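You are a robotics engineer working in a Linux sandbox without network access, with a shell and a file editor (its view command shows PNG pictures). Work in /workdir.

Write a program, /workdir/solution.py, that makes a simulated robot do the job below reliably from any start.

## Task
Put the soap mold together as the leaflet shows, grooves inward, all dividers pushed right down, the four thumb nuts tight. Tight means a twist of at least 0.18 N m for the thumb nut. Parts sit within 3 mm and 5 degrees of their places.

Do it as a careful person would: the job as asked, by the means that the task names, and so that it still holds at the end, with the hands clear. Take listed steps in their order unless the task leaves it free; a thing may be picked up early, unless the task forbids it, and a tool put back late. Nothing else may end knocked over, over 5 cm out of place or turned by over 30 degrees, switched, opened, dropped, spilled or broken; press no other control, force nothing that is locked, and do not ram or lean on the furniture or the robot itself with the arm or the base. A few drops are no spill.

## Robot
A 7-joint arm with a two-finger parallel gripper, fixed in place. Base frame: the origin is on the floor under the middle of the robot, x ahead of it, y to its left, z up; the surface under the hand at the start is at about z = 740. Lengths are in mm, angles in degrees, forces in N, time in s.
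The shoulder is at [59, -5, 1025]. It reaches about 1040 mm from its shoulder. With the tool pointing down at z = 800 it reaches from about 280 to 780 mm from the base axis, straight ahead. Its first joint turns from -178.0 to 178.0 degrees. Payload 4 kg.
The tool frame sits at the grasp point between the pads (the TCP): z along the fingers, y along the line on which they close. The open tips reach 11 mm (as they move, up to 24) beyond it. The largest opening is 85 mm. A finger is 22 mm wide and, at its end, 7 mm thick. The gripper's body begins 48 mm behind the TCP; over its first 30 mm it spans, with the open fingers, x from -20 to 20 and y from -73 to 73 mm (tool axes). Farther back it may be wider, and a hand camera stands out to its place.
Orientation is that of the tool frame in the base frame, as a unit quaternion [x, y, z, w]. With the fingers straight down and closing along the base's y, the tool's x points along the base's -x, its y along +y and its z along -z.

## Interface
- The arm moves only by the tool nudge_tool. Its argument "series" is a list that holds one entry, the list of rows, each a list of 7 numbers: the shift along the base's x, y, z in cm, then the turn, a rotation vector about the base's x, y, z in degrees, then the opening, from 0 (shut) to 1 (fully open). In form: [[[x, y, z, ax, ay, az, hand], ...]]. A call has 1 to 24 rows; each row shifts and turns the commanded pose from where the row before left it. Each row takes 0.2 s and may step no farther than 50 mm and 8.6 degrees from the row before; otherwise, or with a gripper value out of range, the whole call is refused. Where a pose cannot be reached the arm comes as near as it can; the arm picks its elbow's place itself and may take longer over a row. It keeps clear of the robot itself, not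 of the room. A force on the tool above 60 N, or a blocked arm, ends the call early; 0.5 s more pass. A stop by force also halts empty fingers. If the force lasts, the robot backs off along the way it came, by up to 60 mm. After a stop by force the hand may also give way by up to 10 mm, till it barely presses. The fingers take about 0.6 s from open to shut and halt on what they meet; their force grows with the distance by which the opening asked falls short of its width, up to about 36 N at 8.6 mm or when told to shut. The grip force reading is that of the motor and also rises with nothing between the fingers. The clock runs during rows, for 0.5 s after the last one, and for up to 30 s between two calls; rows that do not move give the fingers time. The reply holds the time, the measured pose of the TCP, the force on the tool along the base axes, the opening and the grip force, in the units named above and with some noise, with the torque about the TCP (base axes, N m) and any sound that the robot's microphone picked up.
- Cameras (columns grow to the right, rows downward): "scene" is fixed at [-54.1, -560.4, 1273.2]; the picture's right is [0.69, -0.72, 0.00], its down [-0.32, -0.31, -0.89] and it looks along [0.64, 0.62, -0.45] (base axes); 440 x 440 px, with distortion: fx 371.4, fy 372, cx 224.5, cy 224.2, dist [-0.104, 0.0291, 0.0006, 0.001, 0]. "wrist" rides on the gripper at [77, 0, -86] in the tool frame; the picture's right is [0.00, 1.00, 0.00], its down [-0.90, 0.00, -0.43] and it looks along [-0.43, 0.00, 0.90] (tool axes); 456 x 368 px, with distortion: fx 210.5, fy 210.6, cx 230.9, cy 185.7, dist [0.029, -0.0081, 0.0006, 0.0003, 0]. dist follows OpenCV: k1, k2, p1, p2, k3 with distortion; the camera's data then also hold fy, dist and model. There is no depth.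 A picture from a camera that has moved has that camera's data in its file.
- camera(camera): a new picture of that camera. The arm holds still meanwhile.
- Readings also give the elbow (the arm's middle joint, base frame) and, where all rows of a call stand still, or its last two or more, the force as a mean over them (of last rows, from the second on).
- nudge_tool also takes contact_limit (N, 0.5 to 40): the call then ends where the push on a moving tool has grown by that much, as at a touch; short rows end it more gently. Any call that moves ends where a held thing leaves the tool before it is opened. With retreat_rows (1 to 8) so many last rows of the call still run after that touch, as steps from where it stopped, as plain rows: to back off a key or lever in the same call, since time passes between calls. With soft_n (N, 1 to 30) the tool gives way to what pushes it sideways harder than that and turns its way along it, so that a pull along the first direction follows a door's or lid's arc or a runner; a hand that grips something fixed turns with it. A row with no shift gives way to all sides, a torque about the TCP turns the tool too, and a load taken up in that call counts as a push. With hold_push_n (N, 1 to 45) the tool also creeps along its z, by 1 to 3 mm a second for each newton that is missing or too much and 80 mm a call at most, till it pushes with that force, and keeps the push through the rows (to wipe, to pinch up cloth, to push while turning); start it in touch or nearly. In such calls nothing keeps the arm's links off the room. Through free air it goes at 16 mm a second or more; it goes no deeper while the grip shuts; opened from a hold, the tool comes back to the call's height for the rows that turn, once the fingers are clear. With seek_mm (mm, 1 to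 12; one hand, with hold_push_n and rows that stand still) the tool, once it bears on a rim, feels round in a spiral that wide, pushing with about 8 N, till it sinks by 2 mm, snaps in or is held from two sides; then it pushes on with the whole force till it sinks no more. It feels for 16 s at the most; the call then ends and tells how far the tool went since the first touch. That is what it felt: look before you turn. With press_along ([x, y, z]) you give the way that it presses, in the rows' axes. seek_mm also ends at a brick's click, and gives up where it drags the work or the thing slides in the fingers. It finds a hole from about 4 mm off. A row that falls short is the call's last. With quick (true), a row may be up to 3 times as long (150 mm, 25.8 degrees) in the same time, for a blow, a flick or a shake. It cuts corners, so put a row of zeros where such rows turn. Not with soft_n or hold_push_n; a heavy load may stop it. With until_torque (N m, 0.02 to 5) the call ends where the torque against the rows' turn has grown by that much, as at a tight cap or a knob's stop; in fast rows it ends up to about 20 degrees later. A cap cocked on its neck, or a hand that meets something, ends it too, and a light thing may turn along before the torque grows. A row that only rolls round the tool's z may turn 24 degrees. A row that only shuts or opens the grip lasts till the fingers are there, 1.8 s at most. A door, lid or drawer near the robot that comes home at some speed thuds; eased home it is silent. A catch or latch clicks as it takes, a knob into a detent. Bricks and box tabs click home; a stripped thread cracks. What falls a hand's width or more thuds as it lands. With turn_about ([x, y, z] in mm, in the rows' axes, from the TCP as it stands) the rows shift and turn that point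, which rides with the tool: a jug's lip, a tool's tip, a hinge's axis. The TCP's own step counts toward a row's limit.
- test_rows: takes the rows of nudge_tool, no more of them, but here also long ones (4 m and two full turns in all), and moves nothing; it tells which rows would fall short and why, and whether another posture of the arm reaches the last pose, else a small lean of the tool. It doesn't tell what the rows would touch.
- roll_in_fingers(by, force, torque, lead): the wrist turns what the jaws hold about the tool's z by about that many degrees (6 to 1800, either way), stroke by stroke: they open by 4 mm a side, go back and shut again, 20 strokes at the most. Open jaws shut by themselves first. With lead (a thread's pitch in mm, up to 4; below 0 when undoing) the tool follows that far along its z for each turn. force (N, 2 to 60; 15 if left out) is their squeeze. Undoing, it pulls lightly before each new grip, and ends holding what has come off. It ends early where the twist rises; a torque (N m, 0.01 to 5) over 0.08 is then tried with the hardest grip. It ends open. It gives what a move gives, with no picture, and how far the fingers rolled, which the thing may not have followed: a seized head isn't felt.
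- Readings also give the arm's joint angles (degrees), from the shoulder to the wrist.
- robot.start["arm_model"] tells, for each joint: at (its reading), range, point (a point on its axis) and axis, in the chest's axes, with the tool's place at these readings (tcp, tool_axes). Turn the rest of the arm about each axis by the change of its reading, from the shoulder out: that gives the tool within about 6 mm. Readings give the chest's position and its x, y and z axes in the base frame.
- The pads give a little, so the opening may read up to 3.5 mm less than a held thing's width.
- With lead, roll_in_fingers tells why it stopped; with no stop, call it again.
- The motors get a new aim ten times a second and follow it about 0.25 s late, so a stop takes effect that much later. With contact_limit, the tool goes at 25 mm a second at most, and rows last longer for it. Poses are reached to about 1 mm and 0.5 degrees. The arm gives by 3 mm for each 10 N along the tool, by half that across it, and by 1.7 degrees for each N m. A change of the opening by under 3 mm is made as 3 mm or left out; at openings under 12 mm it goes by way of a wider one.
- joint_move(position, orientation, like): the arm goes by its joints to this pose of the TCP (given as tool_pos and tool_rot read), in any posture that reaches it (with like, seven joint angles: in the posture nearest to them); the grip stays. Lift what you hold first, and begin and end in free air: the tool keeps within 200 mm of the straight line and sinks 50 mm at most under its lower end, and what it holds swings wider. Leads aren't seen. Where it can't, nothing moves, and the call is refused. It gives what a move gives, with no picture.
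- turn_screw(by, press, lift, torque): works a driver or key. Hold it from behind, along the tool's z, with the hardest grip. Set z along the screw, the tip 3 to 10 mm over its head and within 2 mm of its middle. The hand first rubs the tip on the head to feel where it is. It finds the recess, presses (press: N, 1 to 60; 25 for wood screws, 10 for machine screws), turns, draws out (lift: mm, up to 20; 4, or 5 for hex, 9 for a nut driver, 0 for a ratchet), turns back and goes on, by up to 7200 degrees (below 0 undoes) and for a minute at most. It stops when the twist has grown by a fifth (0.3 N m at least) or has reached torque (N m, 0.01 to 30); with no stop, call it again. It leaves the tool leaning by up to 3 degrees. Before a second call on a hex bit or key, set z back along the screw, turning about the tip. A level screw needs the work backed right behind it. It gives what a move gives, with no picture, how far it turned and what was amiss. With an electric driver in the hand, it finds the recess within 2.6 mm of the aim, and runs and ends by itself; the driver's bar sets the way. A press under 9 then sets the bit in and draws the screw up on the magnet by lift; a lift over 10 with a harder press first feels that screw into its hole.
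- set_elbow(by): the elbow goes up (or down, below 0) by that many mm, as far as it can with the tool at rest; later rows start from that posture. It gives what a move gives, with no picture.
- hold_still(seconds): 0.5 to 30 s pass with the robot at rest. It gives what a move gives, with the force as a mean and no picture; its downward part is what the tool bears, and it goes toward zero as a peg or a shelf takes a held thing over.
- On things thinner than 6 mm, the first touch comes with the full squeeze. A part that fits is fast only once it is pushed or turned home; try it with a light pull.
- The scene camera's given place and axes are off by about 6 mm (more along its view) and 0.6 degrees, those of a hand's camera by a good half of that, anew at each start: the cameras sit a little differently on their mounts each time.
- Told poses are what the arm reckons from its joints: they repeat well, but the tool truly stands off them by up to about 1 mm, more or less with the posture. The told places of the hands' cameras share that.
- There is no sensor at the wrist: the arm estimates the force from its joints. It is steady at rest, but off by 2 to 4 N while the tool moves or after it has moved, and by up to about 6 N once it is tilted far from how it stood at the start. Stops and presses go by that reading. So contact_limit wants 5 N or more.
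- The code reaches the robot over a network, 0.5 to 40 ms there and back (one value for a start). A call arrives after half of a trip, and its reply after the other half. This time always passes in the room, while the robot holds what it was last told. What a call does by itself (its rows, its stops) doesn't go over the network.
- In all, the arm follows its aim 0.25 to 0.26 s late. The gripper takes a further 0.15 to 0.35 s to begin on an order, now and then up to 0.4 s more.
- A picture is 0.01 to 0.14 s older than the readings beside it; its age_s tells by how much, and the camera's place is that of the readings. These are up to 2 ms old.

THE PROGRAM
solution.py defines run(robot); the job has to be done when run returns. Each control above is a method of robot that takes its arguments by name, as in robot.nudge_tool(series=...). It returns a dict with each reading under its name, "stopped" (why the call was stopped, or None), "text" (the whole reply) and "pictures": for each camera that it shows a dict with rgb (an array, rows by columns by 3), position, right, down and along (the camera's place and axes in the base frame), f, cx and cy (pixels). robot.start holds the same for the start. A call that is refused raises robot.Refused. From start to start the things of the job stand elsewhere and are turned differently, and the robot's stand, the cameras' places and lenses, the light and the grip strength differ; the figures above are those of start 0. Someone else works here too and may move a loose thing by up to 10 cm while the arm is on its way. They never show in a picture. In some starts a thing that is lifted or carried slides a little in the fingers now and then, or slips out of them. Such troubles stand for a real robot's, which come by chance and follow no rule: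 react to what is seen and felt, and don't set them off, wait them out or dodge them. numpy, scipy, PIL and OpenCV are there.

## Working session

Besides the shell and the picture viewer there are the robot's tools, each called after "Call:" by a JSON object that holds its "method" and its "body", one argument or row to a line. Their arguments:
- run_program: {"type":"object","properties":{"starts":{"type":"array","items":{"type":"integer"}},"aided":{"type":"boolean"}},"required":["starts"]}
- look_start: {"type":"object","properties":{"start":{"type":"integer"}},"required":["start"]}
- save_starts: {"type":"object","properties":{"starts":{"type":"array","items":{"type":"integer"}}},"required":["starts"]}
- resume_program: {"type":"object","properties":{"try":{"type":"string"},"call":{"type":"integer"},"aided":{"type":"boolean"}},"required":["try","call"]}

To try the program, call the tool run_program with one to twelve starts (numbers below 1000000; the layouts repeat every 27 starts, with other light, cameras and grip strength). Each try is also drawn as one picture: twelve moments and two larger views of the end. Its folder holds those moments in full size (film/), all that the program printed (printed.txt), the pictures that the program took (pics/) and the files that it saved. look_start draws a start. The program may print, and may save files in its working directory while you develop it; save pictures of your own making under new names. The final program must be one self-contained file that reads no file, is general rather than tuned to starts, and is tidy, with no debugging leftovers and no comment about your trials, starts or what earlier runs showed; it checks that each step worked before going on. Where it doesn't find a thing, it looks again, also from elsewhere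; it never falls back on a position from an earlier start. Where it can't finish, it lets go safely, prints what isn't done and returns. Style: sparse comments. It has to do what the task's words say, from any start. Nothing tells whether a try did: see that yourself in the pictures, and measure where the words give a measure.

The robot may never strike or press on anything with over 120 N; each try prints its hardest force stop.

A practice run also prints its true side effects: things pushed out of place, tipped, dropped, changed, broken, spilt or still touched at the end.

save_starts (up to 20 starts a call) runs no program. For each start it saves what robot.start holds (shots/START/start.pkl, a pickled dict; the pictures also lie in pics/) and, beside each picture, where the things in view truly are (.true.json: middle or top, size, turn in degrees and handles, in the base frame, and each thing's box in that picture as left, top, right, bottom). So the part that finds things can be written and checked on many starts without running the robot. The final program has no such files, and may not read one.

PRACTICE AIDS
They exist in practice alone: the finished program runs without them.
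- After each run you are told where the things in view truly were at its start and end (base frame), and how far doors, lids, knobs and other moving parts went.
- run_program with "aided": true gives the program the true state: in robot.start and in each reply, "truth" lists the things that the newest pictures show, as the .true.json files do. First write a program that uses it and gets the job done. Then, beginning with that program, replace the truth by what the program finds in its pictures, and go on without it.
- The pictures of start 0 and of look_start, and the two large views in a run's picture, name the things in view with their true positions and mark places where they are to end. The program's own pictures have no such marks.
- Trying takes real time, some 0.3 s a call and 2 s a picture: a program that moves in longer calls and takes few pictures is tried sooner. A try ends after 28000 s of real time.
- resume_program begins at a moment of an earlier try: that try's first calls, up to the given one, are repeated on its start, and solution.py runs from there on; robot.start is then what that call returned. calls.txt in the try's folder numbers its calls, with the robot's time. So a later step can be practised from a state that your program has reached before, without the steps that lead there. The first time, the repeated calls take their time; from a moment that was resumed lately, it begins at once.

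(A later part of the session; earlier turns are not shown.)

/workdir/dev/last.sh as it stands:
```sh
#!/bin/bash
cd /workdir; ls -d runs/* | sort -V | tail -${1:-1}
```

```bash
        self.look()
        for _ in range(5):
            arm.reading = arm.robot.roll_in_fingers(by=1800, force=15, torque=0.3, lead=1)
            log('  roll', {k: v for k, v in arm.reading.items() if k not in ('text', 'truth', 'pictures', 'joint angles', 'elbow', 'chest position', 'chest axes')})  #DBG
            arm.aimed, arm.asked = arm.T, arm.opening
            self.look()
            if arm.reading['stopped']:
                break
        seat.part = self.release()
        seat.part.T = goal
        self.check_mold()
        raise Trouble('enough')

    def run(self):
        self.find_base()
        self.survey()
        for seat in self.seats:
            log('=== seat', self.seats.index(seat), seat.shape.name, 'call', self.arm.robot.calls)  #DBG
            self.fill(seat)


def run(robot):
    robot = Spy(robot)  #DBG
    job = Job(robot)
    try:
        job.run()
    except Trouble as trouble:
        log('TROUBLE', trouble)  #DBG
        print(f'Not done: {trouble}.', sum(bool(s.part) for s in job.seats), 'cpu %d' % time.process_time())
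E
python3 - <<'E'
s=open('/workdir/src/10_shapes.py').read()
s=s.replace("NUT_R = 13.8\n","NUT_R = 13.8\nLINER = (220.4, 164.4)\n").replace("liner=(220.4, 164.4)","liner=LINER")
open('/workdir/src/10_shapes.py','w').write(s)
s=open('/workdir/src/00_head.py').read()
s=s.replace("import cv2\n","from itertools import product\n\nimport cv2\n")
open('/workdir/src/00_head.py','w').write(s)
s=open('/workdir/src/20_vision.py').read()
s=s.replace("        self.hand, self.mount = hand, mount\n","        self.hand, self.mount, self.carried = hand, mount, []\n")
s=s.replace("for shape, T in [(p.shape, p.T) for p in parts] + [(self.gripper, self.hand)] if len(points) else ():","for shape, T in [(p.shape, p.T) for p in parts + self.carried] + [(self.gripper, self.hand)] if len(points) else ():")
s=s.replace("self.support, self.seen, self.spread = 0.0, 0, np.full(6, np.inf)","self.support, self.seen, self.spread = 0.0, 0, np.full(6, np.inf)\n        self.merit, self.square = 0.0, False")
open('/workdir/src/20_vision.py','w').write(s)
E
cat > dev/dbg.py <<'E'

import pickle,time
cv2.setNumThreads(1)
np.set_printoptions(precision=2,suppress=True,linewidth=250)
SPY=[None];LOGF=[None]
class Spy:
    def __init__(s,robot): s.r=robot;s.start=robot.start;s.calls=0;s.t=robot.start['time_s'];s.truth=robot.start.get('truth');s.n=0;s.Refused=robot.Refused;SPY[0]=s
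    def __getattr__(s,k):
        f=getattr(s.r,k)
        def g(**kw):
            r=f(**kw);s.calls+=1;s.t=r.get('time_s',s.t)
            if k=='camera': s.truth=r.get('truth')
            if r.get('sound'): log('   SOUND',r['sound'])
            if r.get('stopped') and 'contact_limit' not in kw: log('   STOP',r['stopped'])
            return r
        return g
def log(*a):
    if SPY[0] is None:
        if LOGF[0]: print(*a)
        return
    if LOGF[0] is None: LOGF[0]=open('log.txt','w')
    print('%4d'%SPY[0].t,*a,file=LOGF[0],flush=True)
def keep_view(v):
    s=SPY[0];s.n+=1
    pickle.dump(dict(jpg=cv2.imencode('.png',v.rgb.astype(np.uint8))[1],hand=v.hand,mount=v.mount.copy(),focal=v.focal,centre=v.centre,dist=v.dist,gripper=v.gripper.boxes,carried=[(p.shape.name,p.T) for p in v.carried],truth=s.truth,call=s.calls),open('v%03d.pkl'%s.n,'wb'))
    log('      view',s.n,'call',s.calls)
SH={'mold base':BASE,'grooved side':SIDE,'mold end':END,'long divider':LONG,'cross divider':CROSS,'clamp batten':BATTEN,'thumb nut':NUT}
def describe(p):
    R=turn(-Z*yaw_of(p.T))@p.T[:3,:3];s='%s %s yaw %.2f rp %s sup %.2f/%d'%(p.shape.name,np.round(p.T[:3,3],1),yaw_of(p.T),np.round(rotvec(R)[:2],1),p.support,p.seen)
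    tr=[t for t in (SPY[0] and SPY[0].truth or []) if SH.get(t['name']) is p.shape or (t['name']=='mold base' and p.shape.name=='mold')]
    if tr:
        c=apply(p.T,(0,0,44 if p.shape.name in('mold','base') else p.shape.height/2));t=min(tr,key=lambda t:norm(c-t['centre']))
        s+=' | true d %s yaw %d tilt %d'%(np.round(c-t['centre'],1),t['yaw'],t['tilt'])
    return s
def show(p,tag=''): print(tag,describe(p))
def rep(a,tag,goal=None):
    r=a.reading
    e='' if goal is None else 'err %s %s'%(a.T[:3,3]-goal[:3,3],rotvec(a.T[:3,:3]@goal[:3,:3].T))
    log(tag,a.T[:3,3],e,'F',r['contact_force'],r['ft_torque'],'w',r['grip_width'],r['gripper_force'],r['stopped'] or '')
def truth_parts(tr):
    out=[]
    for t in tr:
        if t['name'] in SH:
            s=SH[t['name']];c=t['centre']
            out.append(Part(s,flat(c[0],c[1],t['foot_top_z'][0] if t['tilt']==0 else c[2]-s.height/2,t['yaw']+(90 if s is BATTEN else 0))))
    return out
E
cat > dev/env.py <<'E'
import glob,sys,os,json
os.chdir('/workdir');sys.path.insert(0,'dev')
for f in sorted(glob.glob('src/[0-8]*.py'))+['dev/dbg.py','dev/draw.py']: exec(compile(open(f).read(),f,'exec'))
from pk import sheet
from PIL import Image
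BYNAME={s.name:s for s in (BASE,SIDE,END,LONG,CROSS,BATTEN,NUT)}
def loadv(run,n,mount=None):
    d=pickle.load(open('%s/v%03d.pkl'%(run,n),'rb'))
    v=View(dict(rgb=cv2.imdecode(d['jpg'],1),f=d['focal'][0],fy=d['focal'][1],cx=d['centre'][0],cy=d['centre'][1],dist=d['dist']),d['hand'],85,d['mount'] if mount is None else mount)
    v.gripper.boxes=d['gripper'];v.carried=[Part(BYNAME[k],T) for k,T in d['carried']];v.truth=d['truth'];return v
E
cat > dev/vw.py <<'E'
import sys,pickle,cv2,glob
sys.path.insert(0,'/workdir/dev')
from pk import sheet
# vw.py cols scale run:n,n,n ...
ims=[];lab=[]
for a in sys.argv[3:]:
    r,ns=a.split(':');r=glob.glob('/workdir/runs/*'+r)[0]
    for n in ns.split(','): ims.append(cv2.imdecode(pickle.load(open('%s/v%03d.pkl'%(r,int(n)),'rb'))['jpg'],1));lab.append(r.split('/')[-1]+' '+n)
sheet(ims,'/workdir/v/a.png',int(sys.argv[1]),float(sys.argv[2]),lab)
E
dev/mk.sh; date
```

```text
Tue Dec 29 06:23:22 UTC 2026
```

Call:
{"method": "run_program", "body": {
  "starts": [9,11,6],
  "aided": true
}}

```text
start 9: the program ran to its end; ended at 207 s after 143 calls; force stops 0; side effects: mould end1 is still touched; picture: runs/011_start9/film.png
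truly, at the start (base frame, mm): mold base middle [550.0, 96.0, 793.0], turned -90.0 degrees; grooved side middle [515.0, 296.0, 771.0], turned 180.0 degrees; mold end middle [515.0, 406.0, 771.0], turned 180.0 degrees; long divider middle [515.0, -104.0, 771.0], turned 0.0 degrees; clamp batten middle [566.0, 513.0, 754.0], turned 77.0 degrees; grooved side middle [515.0, 351.0, 771.0], turned 0.0 degrees; mold end middle [515.0, 451.0, 771.0], turned 0.0 degrees; long divider middle [515.0, -142.0, 771.0], turned 0.0 degrees; clamp batten middle [517.0, -390.0, 750.0], turned -124.0 degrees; cross divider middle [515.0, -180.0, 771.0], turned 0.0 degrees; cross divider middle [515.0, -218.0, 771.0], turned 0.0 degrees; cross divider middle [515.0, -256.0, 771.0], turned 0.0 degrees; thumb nut middle [347.0, 203.0, 756.0], turned 66.0 degrees; thumb nut middle [335.0, 110.0, 750.0], turned 125.0 degrees; thumb nut middle [333.0, 55.0, 750.0], turned 56.0 degrees; thumb nut middle [407.0, 9.0, 756.0], turned -135.0 degrees
truly, at the end (base frame, mm): mold base middle [551.0, 96.0, 793.0], turned -90.0 degrees; grooved side middle [458.0, 96.0, 789.0], turned -90.0 degrees; mold end middle [552.0, 211.0, 790.0], turned 180.0 degrees; long divider middle [515.0, -104.0, 771.0], turned 0.0 degrees; clamp batten middle [566.0, 513.0, 754.0], turned 77.0 degrees; grooved side middle [643.0, 96.0, 789.0], turned 90.0 degrees; mold end middle [515.0, 451.0, 771.0], turned 0.0 degrees; long divider middle [515.0, -142.0, 771.0], turned 0.0 degrees; clamp batten middle [517.0, -391.0, 750.0], turned -124.0 degrees; cross divider middle [515.0, -180.0, 771.0], turned 0.0 degrees; cross divider middle [515.0, -218.0, 771.0], turned 0.0 degrees; cross divider middle [515.0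, -256.0, 771.0], turned 0.0 degrees; thumb nut middle [347.0, 203.0, 756.0], turned 66.0 degrees; thumb nut middle [335.0, 110.0, 750.0], turned 125.0 degrees; thumb nut middle [333.0, 56.0, 749.0], turned 54.0 degrees; thumb nut middle [407.0, 9.0, 756.0], turned -135.0 degrees
Not done: the end does not go down. 2 cpu 13

start 11: the program ran to its end; ended at 85 s after 53 calls; force stops 0; side effects: mould side1 is still touched; picture: runs/011_start11/film.png
truly, at the start (base frame, mm): mold base middle [711.0, 102.0, 793.0], turned -89.0 degrees; grooved side middle [672.0, 302.0, 771.0], turned -179.0 degrees; mold end middle [671.0, 412.0, 771.0], turned -179.0 degrees; long divider middle [679.0, -98.0, 771.0], turned 1.0 degrees; clamp batten middle [633.0, 517.0, 754.0], turned -91.0 degrees; grooved side middle [671.0, 357.0, 771.0], turned 1.0 degrees; mold end middle [670.0, 457.0, 771.0], turned 1.0 degrees; long divider middle [680.0, -136.0, 771.0], turned 1.0 degrees; clamp batten middle [654.0, -394.0, 751.0], turned -27.0 degrees; cross divider middle [680.0, -174.0, 771.0], turned 1.0 degrees; cross divider middle [681.0, -212.0, 771.0], turned 1.0 degrees; cross divider middle [682.0, -250.0, 771.0], turned 1.0 degrees; thumb nut middle [518.0, 197.0, 756.0], turned 110.0 degrees; thumb nut middle [550.0, 135.0, 756.0], turned -89.0 degrees; thumb nut middle [482.0, 97.0, 747.0], turned 157.0 degrees; thumb nut middle [537.0, 52.0, 756.0], turned -96.0 degrees
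truly, at the end (base frame, mm): mold base middle [711.0, 102.0, 793.0], turned -89.0 degrees; grooved side middle [627.0, 38.0, 953.0], turned -178.0 degrees; long divider middle [679.0, -98.0, 771.0], turned 1.0 degrees; clamp batten middle [633.0, 517.0, 754.0], turned -91.0 degrees; grooved side middle [671.0, 357.0, 771.0], turned 1.0 degrees; mold end middle [670.0, 457.0, 771.0], turned 1.0 degrees; long divider middle [680.0, -136.0, 771.0], turned 1.0 degrees; clamp batten middle [654.0, -394.0, 751.0], turned -27.0 degrees; cross divider middle [680.0, -174.0, 771.0], turned 1.0 degrees; cross divider middle [681.0, -212.0, 771.0], turned 1.0 degrees; cross divider middle [682.0, -250.0, 771.0], turned 1.0 degrees; thumb nut middle [518.0, 197.0, 756.0], turned 110.0 degrees; thumb nut middle [550.0, 135.0, 756.0], turned -89.0 degrees; thumb nut middle [482.0, 97.0, 747.0], turned 157.0 degrees; thumb nut middle [537.0, 52.0, 756.0], turned -96.0 degrees; mold board middle [676.0, 102.0, 751.0], turned -89.0 degrees
Not done: the mold keeps moving. 0 cpu 12

start 6: the program ran to its end; ended at 103 s after 70 calls; force stops 0; side effects: mould side1 is still touched; picture: runs/011_start6/film.png
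truly, at the start (base frame, mm): mold base middle [659.0, 193.0, 793.0], turned -90.0 degrees; grooved side middle [623.0, 393.0, 771.0], turned -180.0 degrees; mold end middle [623.0, 503.0, 771.0], turned -180.0 degrees; long divider middle [624.0, -7.0, 771.0], turned 0.0 degrees; clamp batten middle [534.0, 643.0, 753.0], turned 115.0 degrees; grooved side middle [623.0, 448.0, 771.0], turned 0.0 degrees; mold end middle [623.0, 548.0, 771.0], turned 0.0 degrees; long divider middle [624.0, -45.0, 771.0], turned 0.0 degrees; clamp batten middle [664.0, -306.0, 750.0], turned 127.0 degrees; cross divider middle [624.0, -83.0, 771.0], turned 0.0 degrees; cross divider middle [624.0, -121.0, 771.0], turned 0.0 degrees; cross divider middle [624.0, -159.0, 771.0], turned 0.0 degrees; thumb nut middle [466.0, 259.0, 756.0], turned 75.0 degrees; thumb nut middle [481.0, 202.0, 756.0], turned -17.0 degrees; thumb nut middle [465.0, 139.0, 756.0], turned -105.0 degrees; thumb nut middle [525.0, 118.0, 756.0], turned 180.0 degrees
truly, at the end (base frame, mm): mold base middle [659.0, 192.0, 793.0], turned -90.0 degrees; grooved side middle [567.0, 191.0, 832.0], turned -90.0 degrees; mold end middle [623.0, 503.0, 771.0], turned -180.0 degrees; long divider middle [624.0, -7.0, 771.0], turned 0.0 degrees; clamp batten middle [534.0, 643.0, 753.0], turned 115.0 degrees; grooved side middle [623.0, 448.0, 771.0], turned 0.0 degrees; mold end middle [623.0, 548.0, 771.0], turned 0.0 degrees; long divider middle [624.0, -45.0, 771.0], turned 0.0 degrees; clamp batten middle [665.0, -306.0, 750.0], turned 127.0 degrees; cross divider middle [624.0, -83.0, 771.0], turned 0.0 degrees; cross divider middle [624.0, -121.0, 771.0], turned 0.0 degrees; cross divider middle [625.0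, -159.0, 771.0], turned 0.0 degrees; thumb nut middle [466.0, 259.0, 756.0], turned 75.0 degrees; thumb nut middle [481.0, 202.0, 756.0], turned -17.0 degrees; thumb nut middle [465.0, 139.0, 756.0], turned -105.0 degrees; thumb nut middle [525.0, 118.0, 756.0], turned 180.0 degrees
Not done: the side does not go down. 0 cpu 10
```

```bash
cd /workdir; dev/last.sh 3
```

```text
runs/011_start6
runs/011_start9
runs/011_start11
```

```bash
cd /workdir; ls; ls src dev runs; wc -l src/*
```

```text
__pycache__
dev
pics
runs
shots
solution.py
src
start0
v
dev:
a4.py
dbg.py
draw.py
e1.py
e2.py
e3.py
e4.py
e5.py
e6.py
env.py
kin.py
last.sh
lib0.py
lib1.py
m0.py
m1.py
m2.py
m3.py
mk.sh
mont.py
pk.py
t1.py
t2.py
t3.py
t4.py
t5.py
t6.py
vw.py
x0.npy

runs:
002_start1
004_start0
005_start0
006_start0
007_start0
008_start1
009_start22
010_start0
010_start1
010_start10
010_start11
010_start2
010_start3
010_start4
010_start5
010_start6
010_start7
010_start8
010_start9
011_start11
011_start6
011_start9

src:
00_head.py
10_shapes.py
20_vision.py
30_search.py
40_arm.py
45_grasp.py
50_job.py
   68 src/00_head.py
  140 src/10_shapes.py
  179 src/20_vision.py
  159 src/30_search.py
  120 src/40_arm.py
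   57 src/45_grasp.py
  536 src/50_job.py
 1259 total
```

```bash
cd /workdir; cat src/00_head.py src/10_shapes.py src/20_vision.py
```

```text
"""Assembles the soap mold: sides, ends, long dividers, cross dividers, battens, thumb nuts.

Parts are found with the wrist camera by fitting their edge models. Lengths are in mm, angles in
degrees, poses are 4 x 4 matrices in the base frame.
"""
from itertools import product

import cv2
import numpy as np
from scipy.ndimage import gaussian_filter1d
from scipy.spatial.transform import Rotation

X, Y, Z = np.eye(3)


def turn(vector):
    return Rotation.from_rotvec(np.asarray(vector, float), degrees=True).as_matrix()


def rotvec(R):
    return Rotation.from_matrix(R[:3, :3]).as_rotvec(degrees=True)


def pose(p=(0, 0, 0), R=np.eye(3)):
    T = np.eye(4)
    T[:3, :3], T[:3, 3] = R, p
    return T


def flat(x, y, z, yaw=0.0):
    return pose((x, y, z), turn(Z * yaw))


def inv(T):
    return pose(-T[:3, :3].T @ T[:3, 3], T[:3, :3].T)


def apply(T, points):
    return np.asarray(points, float) @ T[:3, :3].T + T[:3, 3]


def shifted(T, by):
    return pose(T[:3, 3] + by, T[:3, :3])


def heading(v):
    return float(np.degrees(np.arctan2(v[1], v[0])))


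def yaw_of(T):
    return heading(T[:3, 0])


def tilt_of(T):
    return float(np.degrees(np.arccos(np.clip(T[2, 2], -1, 1))))


def wrap(angle):
    return (angle + 180) % 360 - 180


def norm(v):
    return float(np.linalg.norm(v))


def unit(v):
    return v / np.maximum(np.linalg.norm(v, axis=-1, keepdims=True), 1e-9)


# ---------------------------------------------------------------- shapes
# A part's origin is the middle of its underside; x runs along it and its grooves face +y.

TABLE_Z, BOARD_Z = 740.0, 749.0
BASE_H, WALL_H, BATTEN_H, NUT_H = 18.0, 45.0, 10.0, 15.0
STUD_X, STUD_Y, STUD_TOP = 129.5, 92.0, 88.0
END_X, LONG_Y, CROSS_X = 115.3, 28.0, 56.0
NUT_R = 13.8
LINER = (220.4, 164.4)
STUDS = [(sx * STUD_X, sy * STUD_Y) for sx in (-1, 1) for sy in (-1, 1)]


class Shape:
    """Points on a part's edges with their directions, and boxes that stand for its bulk."""

    def __init__(self, name, length, width, height):
        self.name, self.length, self.width, self.height = name, length, width, height
        self.points, self.tangents = np.zeros((0, 3)), np.zeros((0, 3))
        self.tags, self.boxes, self.barrels = np.zeros(0, 'U6'), np.zeros((0, 2, 3)), []

    def add(self, points, tangents, tag):
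        self.points = np.vstack([self.points, points])
        self.tangents = np.vstack([self.tangents, tangents])
        self.tags = np.append(self.tags, [tag] * len(points))

    def line(self, a, b, tag):
        a, b = np.array(a, float), np.array(b, float)
        size = norm(b - a)
        count = max(2, int(size / 2 if size < 12 else 3 + size / 5))
        margin = min(1.5, 0.35 * size) / size
        self.add(a + np.linspace(margin, 1 - margin, count)[:, None] * (b - a),
                 np.tile((b - a) / size, (count, 1)), tag)

    def loop(self, corners, z, tag):
        for a, b in zip(corners, corners[1:] + corners[:1]):
            self.line((*a, z), (*b, z), tag)

    def circle(self, x, y, z, radius, count, tag):
        a = np.arange(count) * 2 * np.pi / count
        self.add(np.c_[x + radius * np.cos(a), y + radius * np.sin(a), 0 * a + z],
                 np.c_[-np.sin(a), np.cos(a), 0 * a], tag)

    def prism(self, corners, height):
        self.loop(corners, height, 'top')
        self.loop(corners, 0.0, 'foot')
        for c in corners:
            self.line((*c, 0), (*c, height), 'post')

    def box(self, x0, x1, y0, y1, z0, z1):
        self.boxes = np.r_[self.boxes, [[[x0, y0, z0], [x1, y1, z1]]]]


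def rectangle(length, width):
    x, y = length / 2, width / 2
    return [(-x, -y), (x, -y), (x, y), (-x, y)]


def spans(length, gaps, gap):
    cuts = [-length / 2] + [g + s * gap / 2 for g in gaps for s in (-1, 1)] + [length / 2]
    return list(zip(cuts[::2], cuts[1::2]))


def grooved_board(name, length, width, at, groove, depth, hole=0.0, hole_at=STUD_X):
    s, y = Shape(name, length, width, WALL_H), width / 2
    corners = rectangle(length, width)[:3]
    for g in (at, -at):
        corners += [(g + groove / 2, y), (g + groove / 2, y - depth),
                    (g - groove / 2, y - depth), (g - groove / 2, y)]
    s.prism(corners + [(-length / 2, y)], WALL_H)
    s.box(-length / 2, length / 2, -y, y - depth, 0, WALL_H)
    for a, b in spans(length, (-at, at), groove):
        s.box(a, b, -y, y, 0, WALL_H)
    for x in (-hole_at, hole_at) if hole else ():
        s.circle(x, 0, WALL_H, hole / 2, 16, 'hole')
    return s


def divider(name, length, slots, upward, slot=4.6, width=4.0):
    s, y, half = Shape(name, length, width, WALL_H), width / 2, WALL_H / 2
    cut, whole = (WALL_H, 0.0) if upward else (0.0, WALL_H)
    s.loop(rectangle(length, width), whole, 'foot' if upward else 'top')
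    s.box(-length / 2, length / 2, -y, y, min(whole, half), max(whole, half))
    for a, b in spans(length, slots, slot):
        corners = [(a, -y), (b, -y), (b, y), (a, y)]
        s.loop(corners, cut, 'top' if upward else 'foot')
        s.box(a, b, -y, y, 0, WALL_H)
        for c in corners:
            s.line((*c, cut), (*c, whole if abs(c[0]) == length / 2 else half), 'post')
    return s


def batten_shape(hole=8.0, hole_at=STUD_Y, length=204.0, width=34.0):
    s = Shape('batten', length, width, BATTEN_H)
    s.prism(rectangle(length, width), BATTEN_H)
    s.box(-length / 2, length / 2, -width / 2, width / 2, 0, BATTEN_H)
    for x in (-hole_at, hole_at):
        s.circle(x, 0, BATTEN_H, hole / 2, 16, 'hole')
    return s


def base_shape(liner=LINER, liner_z=BASE_H + 0.2, stud_x=STUD_X, stud_y=STUD_Y, top=STUD_TOP):
    s = Shape('base', 300.0, 204.0, BASE_H)
    s.prism(rectangle(300.0, 204.0), BASE_H)
    s.box(-150, 150, -102, 102, 0, BASE_H)
    s.loop(rectangle(*liner), liner_z, 'liner')
    s.barrels = [(sx * stud_x, sy * stud_y, 3.0, top - 24, top - 3) for sx in (-1, 1) for sy in (-1, 1)]
    return s


def nut_shape(radius=NUT_R, hole=6.0):
    s = Shape('nut', 2 * radius, 2 * radius, NUT_H)
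    for z in (0.0, NUT_H):
        s.circle(0, 0, z, radius, 36, 'rim')
        s.circle(0, 0, z, hole / 2, 12, 'hole')
    s.barrels = [(0, 0, radius, 2, NUT_H - 2)]
    for a in np.radians([15, 30, 45, 60, 75]):
        x, y = radius * np.cos(a), radius * np.sin(a)
        s.box(-x, x, -y, y, 0, NUT_H)
    return s


def board_shape():
    s, top = Shape('board', 880.0, 340.0, BOARD_Z - TABLE_Z), BOARD_Z - TABLE_Z
    s.loop(rectangle(s.length, s.width), top, 'top')
    s.box(-440, 440, -170, 170, 0, top)
    for x0, x1, y in ((180, 372, 68), (180, 372, -68), (-375, -290, 60), (-375, -290, -60)):
        s.box(x0, x1, y - 8, y + 8, top, top + 13)
    return s


BOARD = board_shape()
BASE = base_shape()
SIDE = grooved_board('side', 300.0, 20.0, END_X, 11.2, 5.0, hole=8.0)
END = grooved_board('end', 173.0, 10.0, LONG_Y, 5.0, 3.5)
LONG = divider('long divider', 226.0, (-CROSS_X, 0, CROSS_X), True)
CROSS = divider('cross divider', 162.0, (-LONG_Y, LONG_Y), False)
BATTEN = batten_shape()
NUT = nut_shape()


# ---------------------------------------------------------------- edge fitting

VIEW_ERROR = np.array([0.3, 0.3, 0.3, 0.05, 0.05, 0.05])
FIXED = np.zeros(6)


def tip_length(opening):
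    """How far the fingertips reach beyond the TCP at this opening."""
    return float(np.interp(opening, [0, 20, 40, 60, 85], [24.3, 23.6, 21.8, 18.4, 11.0]))


def gripper_shape(opening):
    s, y, tip = Shape('gripper', 0, 0, 0), opening / 2, tip_length(opening)
    for side in (-1, 1):
        s.box(-13.5, 13.5, *sorted((side * (y - 1.5), side * (y + 11))), -50, tip + 2)
        s.box(-13.5, 13.5, *sorted((side * (y - 1.5), side * (y + 19))), -50, tip - 12)
        s.box(-22, 22, *sorted((side * (y - 6), side * 85)), -100, tip - 36)
    s.box(-22, 22, -55, 55, -120, -46)
    return s


class Part:
    def __init__(self, shape, T):
        self.shape, self.T = shape, T
        self.support, self.seen, self.spread = 0.0, 0, np.full(6, np.inf)
        self.merit, self.square = 0.0, False


class View:
    """A wrist picture, taken with the hand at `hand` and the camera at `mount` on the hand."""

    def __init__(self, picture, hand, opening, mount):
        self.hand, self.mount, self.carried = hand, mount, []
        self.focal = np.array([picture['f'], picture.get('fy', picture['f'])])
        self.centre = np.array([picture['cx'], picture['cy']])
        self.dist = np.array(picture.get('dist', np.zeros(5)), float)
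        self.rgb = np.asarray(picture['rgb'], np.float32)
        self.gripper = gripper_shape(opening)
        self.soft = cv2.GaussianBlur(self.rgb, (3, 3), 0.6)

    @property
    def eye(self):
        return self.hand @ self.mount

    def project(self, points):
        """Pixels of these points, and which of them lie in the picture."""
        c = apply(inv(self.eye), points)
        depth = np.maximum(c[..., 2], 1.0)
        x, y = np.clip(c[..., 0] / depth, -1.5, 1.5), np.clip(c[..., 1] / depth, -1.5, 1.5)
        k1, k2, p1, p2, k3 = self.dist
        r = x * x + y * y
        g = 1 + r * (k1 + r * (k2 + r * k3))
        uv = np.stack([x * g + 2 * p1 * x * y + p2 * (r + 2 * x * x),
                       y * g + p1 * (r + 2 * y * y) + 2 * p2 * x * y], -1) * self.focal + self.centre
        size = np.array(self.rgb.shape[1::-1])
        return uv, (c[..., 2] > 25) & (uv > 4).all(-1) & (uv < size - 5).all(-1)

    def hidden(self, points, parts):
        eye, out = self.eye[:3, 3], np.zeros(len(points), bool)
        for shape, T in [(p.shape, p.T) for p in parts + self.carried] + [(self.gripper, self.hand)] if len(points) else ():
            start, ends = (eye - T[:3, 3]) @ T[:3, :3], (points - T[:3, 3]) @ T[:3, :3]
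            low, high = shape.boxes[:, 0] + 0.1, shape.boxes[:, 1] - 0.1
            if ((np.maximum(start, ends.max(0)) < low.min(0)) | (np.minimum(start, ends.min(0)) > high.max(0))).any():
                continue
            ray = (ends - start + 1e-9).T[:, None]
            a, b = (low - start).T[..., None] / ray, (high - start).T[..., None] / ray
            enter, leave = np.minimum(a, b).max(0), np.maximum(a, b).min(0)
            out |= ((enter < leave) & (enter < 1) & (leave > 0)).any(0)
        return out

    def outline(self, part, scene):
        """The part's visible edge points: own coordinates, directions, pixels and pixel normals."""
        s, eye = part.shape, apply(inv(part.T), self.eye[:3, 3])
        points, tangents = [s.points], [s.tangents]
        for x, y, radius, z0, z1 in s.barrels:
            across = np.cross(unit(np.array([x - eye[0], y - eye[1], 0])), Z) * radius
            axis = np.linspace((x, y, z0), (x, y, z1), 6)
            points += [axis - across, axis + across]
            tangents += [np.tile(Z, (12, 1))]
        points, tangents = np.vstack(points), np.vstack(tangents)
        world = apply(part.T, points)
        uv, keep = self.project(world)
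        keep[keep] = ~self.hidden(world[keep], [part] + [p for p in scene if p is not part])
        points, tangents, uv = points[keep], tangents[keep], uv[keep]
        along = self.project(apply(part.T, points + 0.2 * tangents))[0] - uv
        keep = np.linalg.norm(along, axis=1) > 0.03
        return points[keep], tangents[keep], uv[keep], unit(along[keep])[:, ::-1] * [1, -1]

    def edges(self, uv, normal, reach):
        """Offset and relative strength of the colour edge nearest to each pixel along its normal."""
        steps = np.arange(-reach - 2, reach + 2.01, 0.5)
        along = normal[:, ::-1] * [-1, 1]
        profile = 0
        for side in (-1, 0, 1):
            at = (uv + side * along)[:, None] + normal[:, None] * steps[:, None]
            profile = profile + cv2.remap(self.rgb, at.astype(np.float32), None, cv2.INTER_CUBIC,
                                          borderMode=cv2.BORDER_REPLICATE) / 3
        slope = 2 * np.linalg.norm(gaussian_filter1d(profile, 1.3, axis=1, order=1, mode='nearest'), axis=2)
        peak = (slope >= np.roll(slope, 1, 1)) & (slope > np.roll(slope, -1, 1)) & (np.abs(steps) <= reach)
        merit = np.minimum(slope, 30) * peak * np.exp(-(steps / reach) ** 2)
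        i, k = np.clip(merit.argmax(1), 1, len(steps) - 2), np.arange(len(uv))
        a, b, c = slope[k, i - 1], slope[k, i], slope[k, i + 1]
        offset = steps[i] + 0.25 * np.clip((a - c) / np.minimum(a - 2 * b + c, -1e-6), -1, 1)
        return offset, b * peak[k, i] / (3 + 0.02 * profile[k, i].mean(1))


def crowded(uv, normal):
    """Edge points that lie too near to a parallel edge to be told from it."""
    d = uv[:, None] - uv[None]
    across = np.abs((d * normal[:, None]).sum(2))
    return ((across > 0.5) & (across < 2.8) & ((d ** 2).sum(2) < 36) & (np.abs(normal @ normal.T) > 0.98)).any(1)


def twist(x):
    return pose(x[:3], turn(x[3:]))


def untwist(T):
    return np.r_[T[:3, 3], rotvec(T)]


def lever(gradient, points):
    return np.c_[gradient, np.radians(np.cross(points, gradient))]


def fit(views, parts, slack, scene=(), reaches=(6, 4, 2.5, 2, 1.5, 1.5), view_error=VIEW_ERROR, mount_error=FIXED):
    """Moves the parts (and the views, a little) until the model edges lie on the pictures' edges.

    slack holds the deviations to expect of a part along and about its own axes. With mount_error
    the camera's mount, which all views share, is corrected as well.
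    """
    scene = list(parts) + [p for p in scene if p not in parts]
    n, m = len(parts), len(views)
    sigma = np.r_[np.broadcast_to(slack, (n, 6)).ravel(), np.tile(view_error, m), mount_error] + 1e-4
    first, told, mount = [p.T for p in parts], [v.hand for v in views], views[0].mount
    told_mount = mount.copy()
    for reach in reaches:
        found = []
        for j, view in enumerate(views):
            for i, part in enumerate(parts):
                points, tangents, uv, normal = view.outline(part, scene)
                if len(points):
                    offset, strength = view.edges(uv, normal, reach)
                    found.append((i, j, points, np.abs(tangents).argmax(1), normal, uv + normal * offset[:, None],
                                  np.where(crowded(uv, normal), 0.1, 1), strength))
        for _ in range(3):
            state = np.concatenate([untwist(inv(a) @ p.T) for a, p in zip(first, parts)]
                                   + [untwist(inv(a) @ v.hand) for a, v in zip(told, views)]
                                   + [untwist(inv(told_mount) @ mount)])
            H, g = np.diag(sigma ** -2), state / sigma ** 2
            seen, good = np.zeros((n, 3)), np.zeros((n, 3))
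            for i, j, points, axis, normal, edge, weight, strength in found:
                view, T = views[j], parts[i].T
                world = apply(T, points)
                miss = ((view.project(world)[0] - edge) * normal).sum(1)
                c = apply(inv(view.eye), world)
                slope = np.c_[normal, -(normal * c[:, :2]).sum(1) / c[:, 2]] * view.focal[0] / c[:, 2:]
                out = slope @ view.eye[:3, :3].T
                J = np.c_[lever(out @ T[:3, :3], points),
                          -lever(out @ view.hand[:3, :3], apply(inv(view.hand), world)), -lever(slope, c)]
                w = weight * np.clip(strength - 0.6, 0, 1.5) / (1 + (miss / max(0.3, reach / 4)) ** 2) ** 2 / 0.24
                at = np.r_[6 * i:6 * i + 6, 6 * (n + j):6 * (n + j) + 6, 6 * (n + m):6 * (n + m) + 6]
                H[np.ix_(at, at)] += J.T @ (J * w[:, None])
                g[at] += J.T @ (w * miss)
                seen[i] += np.bincount(axis, weight, 3)
                good[i] += np.bincount(axis, weight * (np.abs(miss) < 0.75) * (strength > 0.8), 3)
            step = -np.linalg.solve(H, g).reshape(-1, 6)
            mount[:] = mount @ twist(step[-1])
            for part, x in zip(parts, step):
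                part.T = part.T @ twist(x)
            for view, x in zip(views, step[n:]):
                view.hand = view.hand @ twist(x)
    spread = np.sqrt(np.diag(np.linalg.inv(H))).reshape(-1, 6)
    for i, part in enumerate(parts):
        share = np.sqrt(seen[i]) + 1e-6
        part.seen, part.spread = int(seen[i].sum()), spread[i]
        part.support = float((good[i] / share).sum() / share.sum())
```

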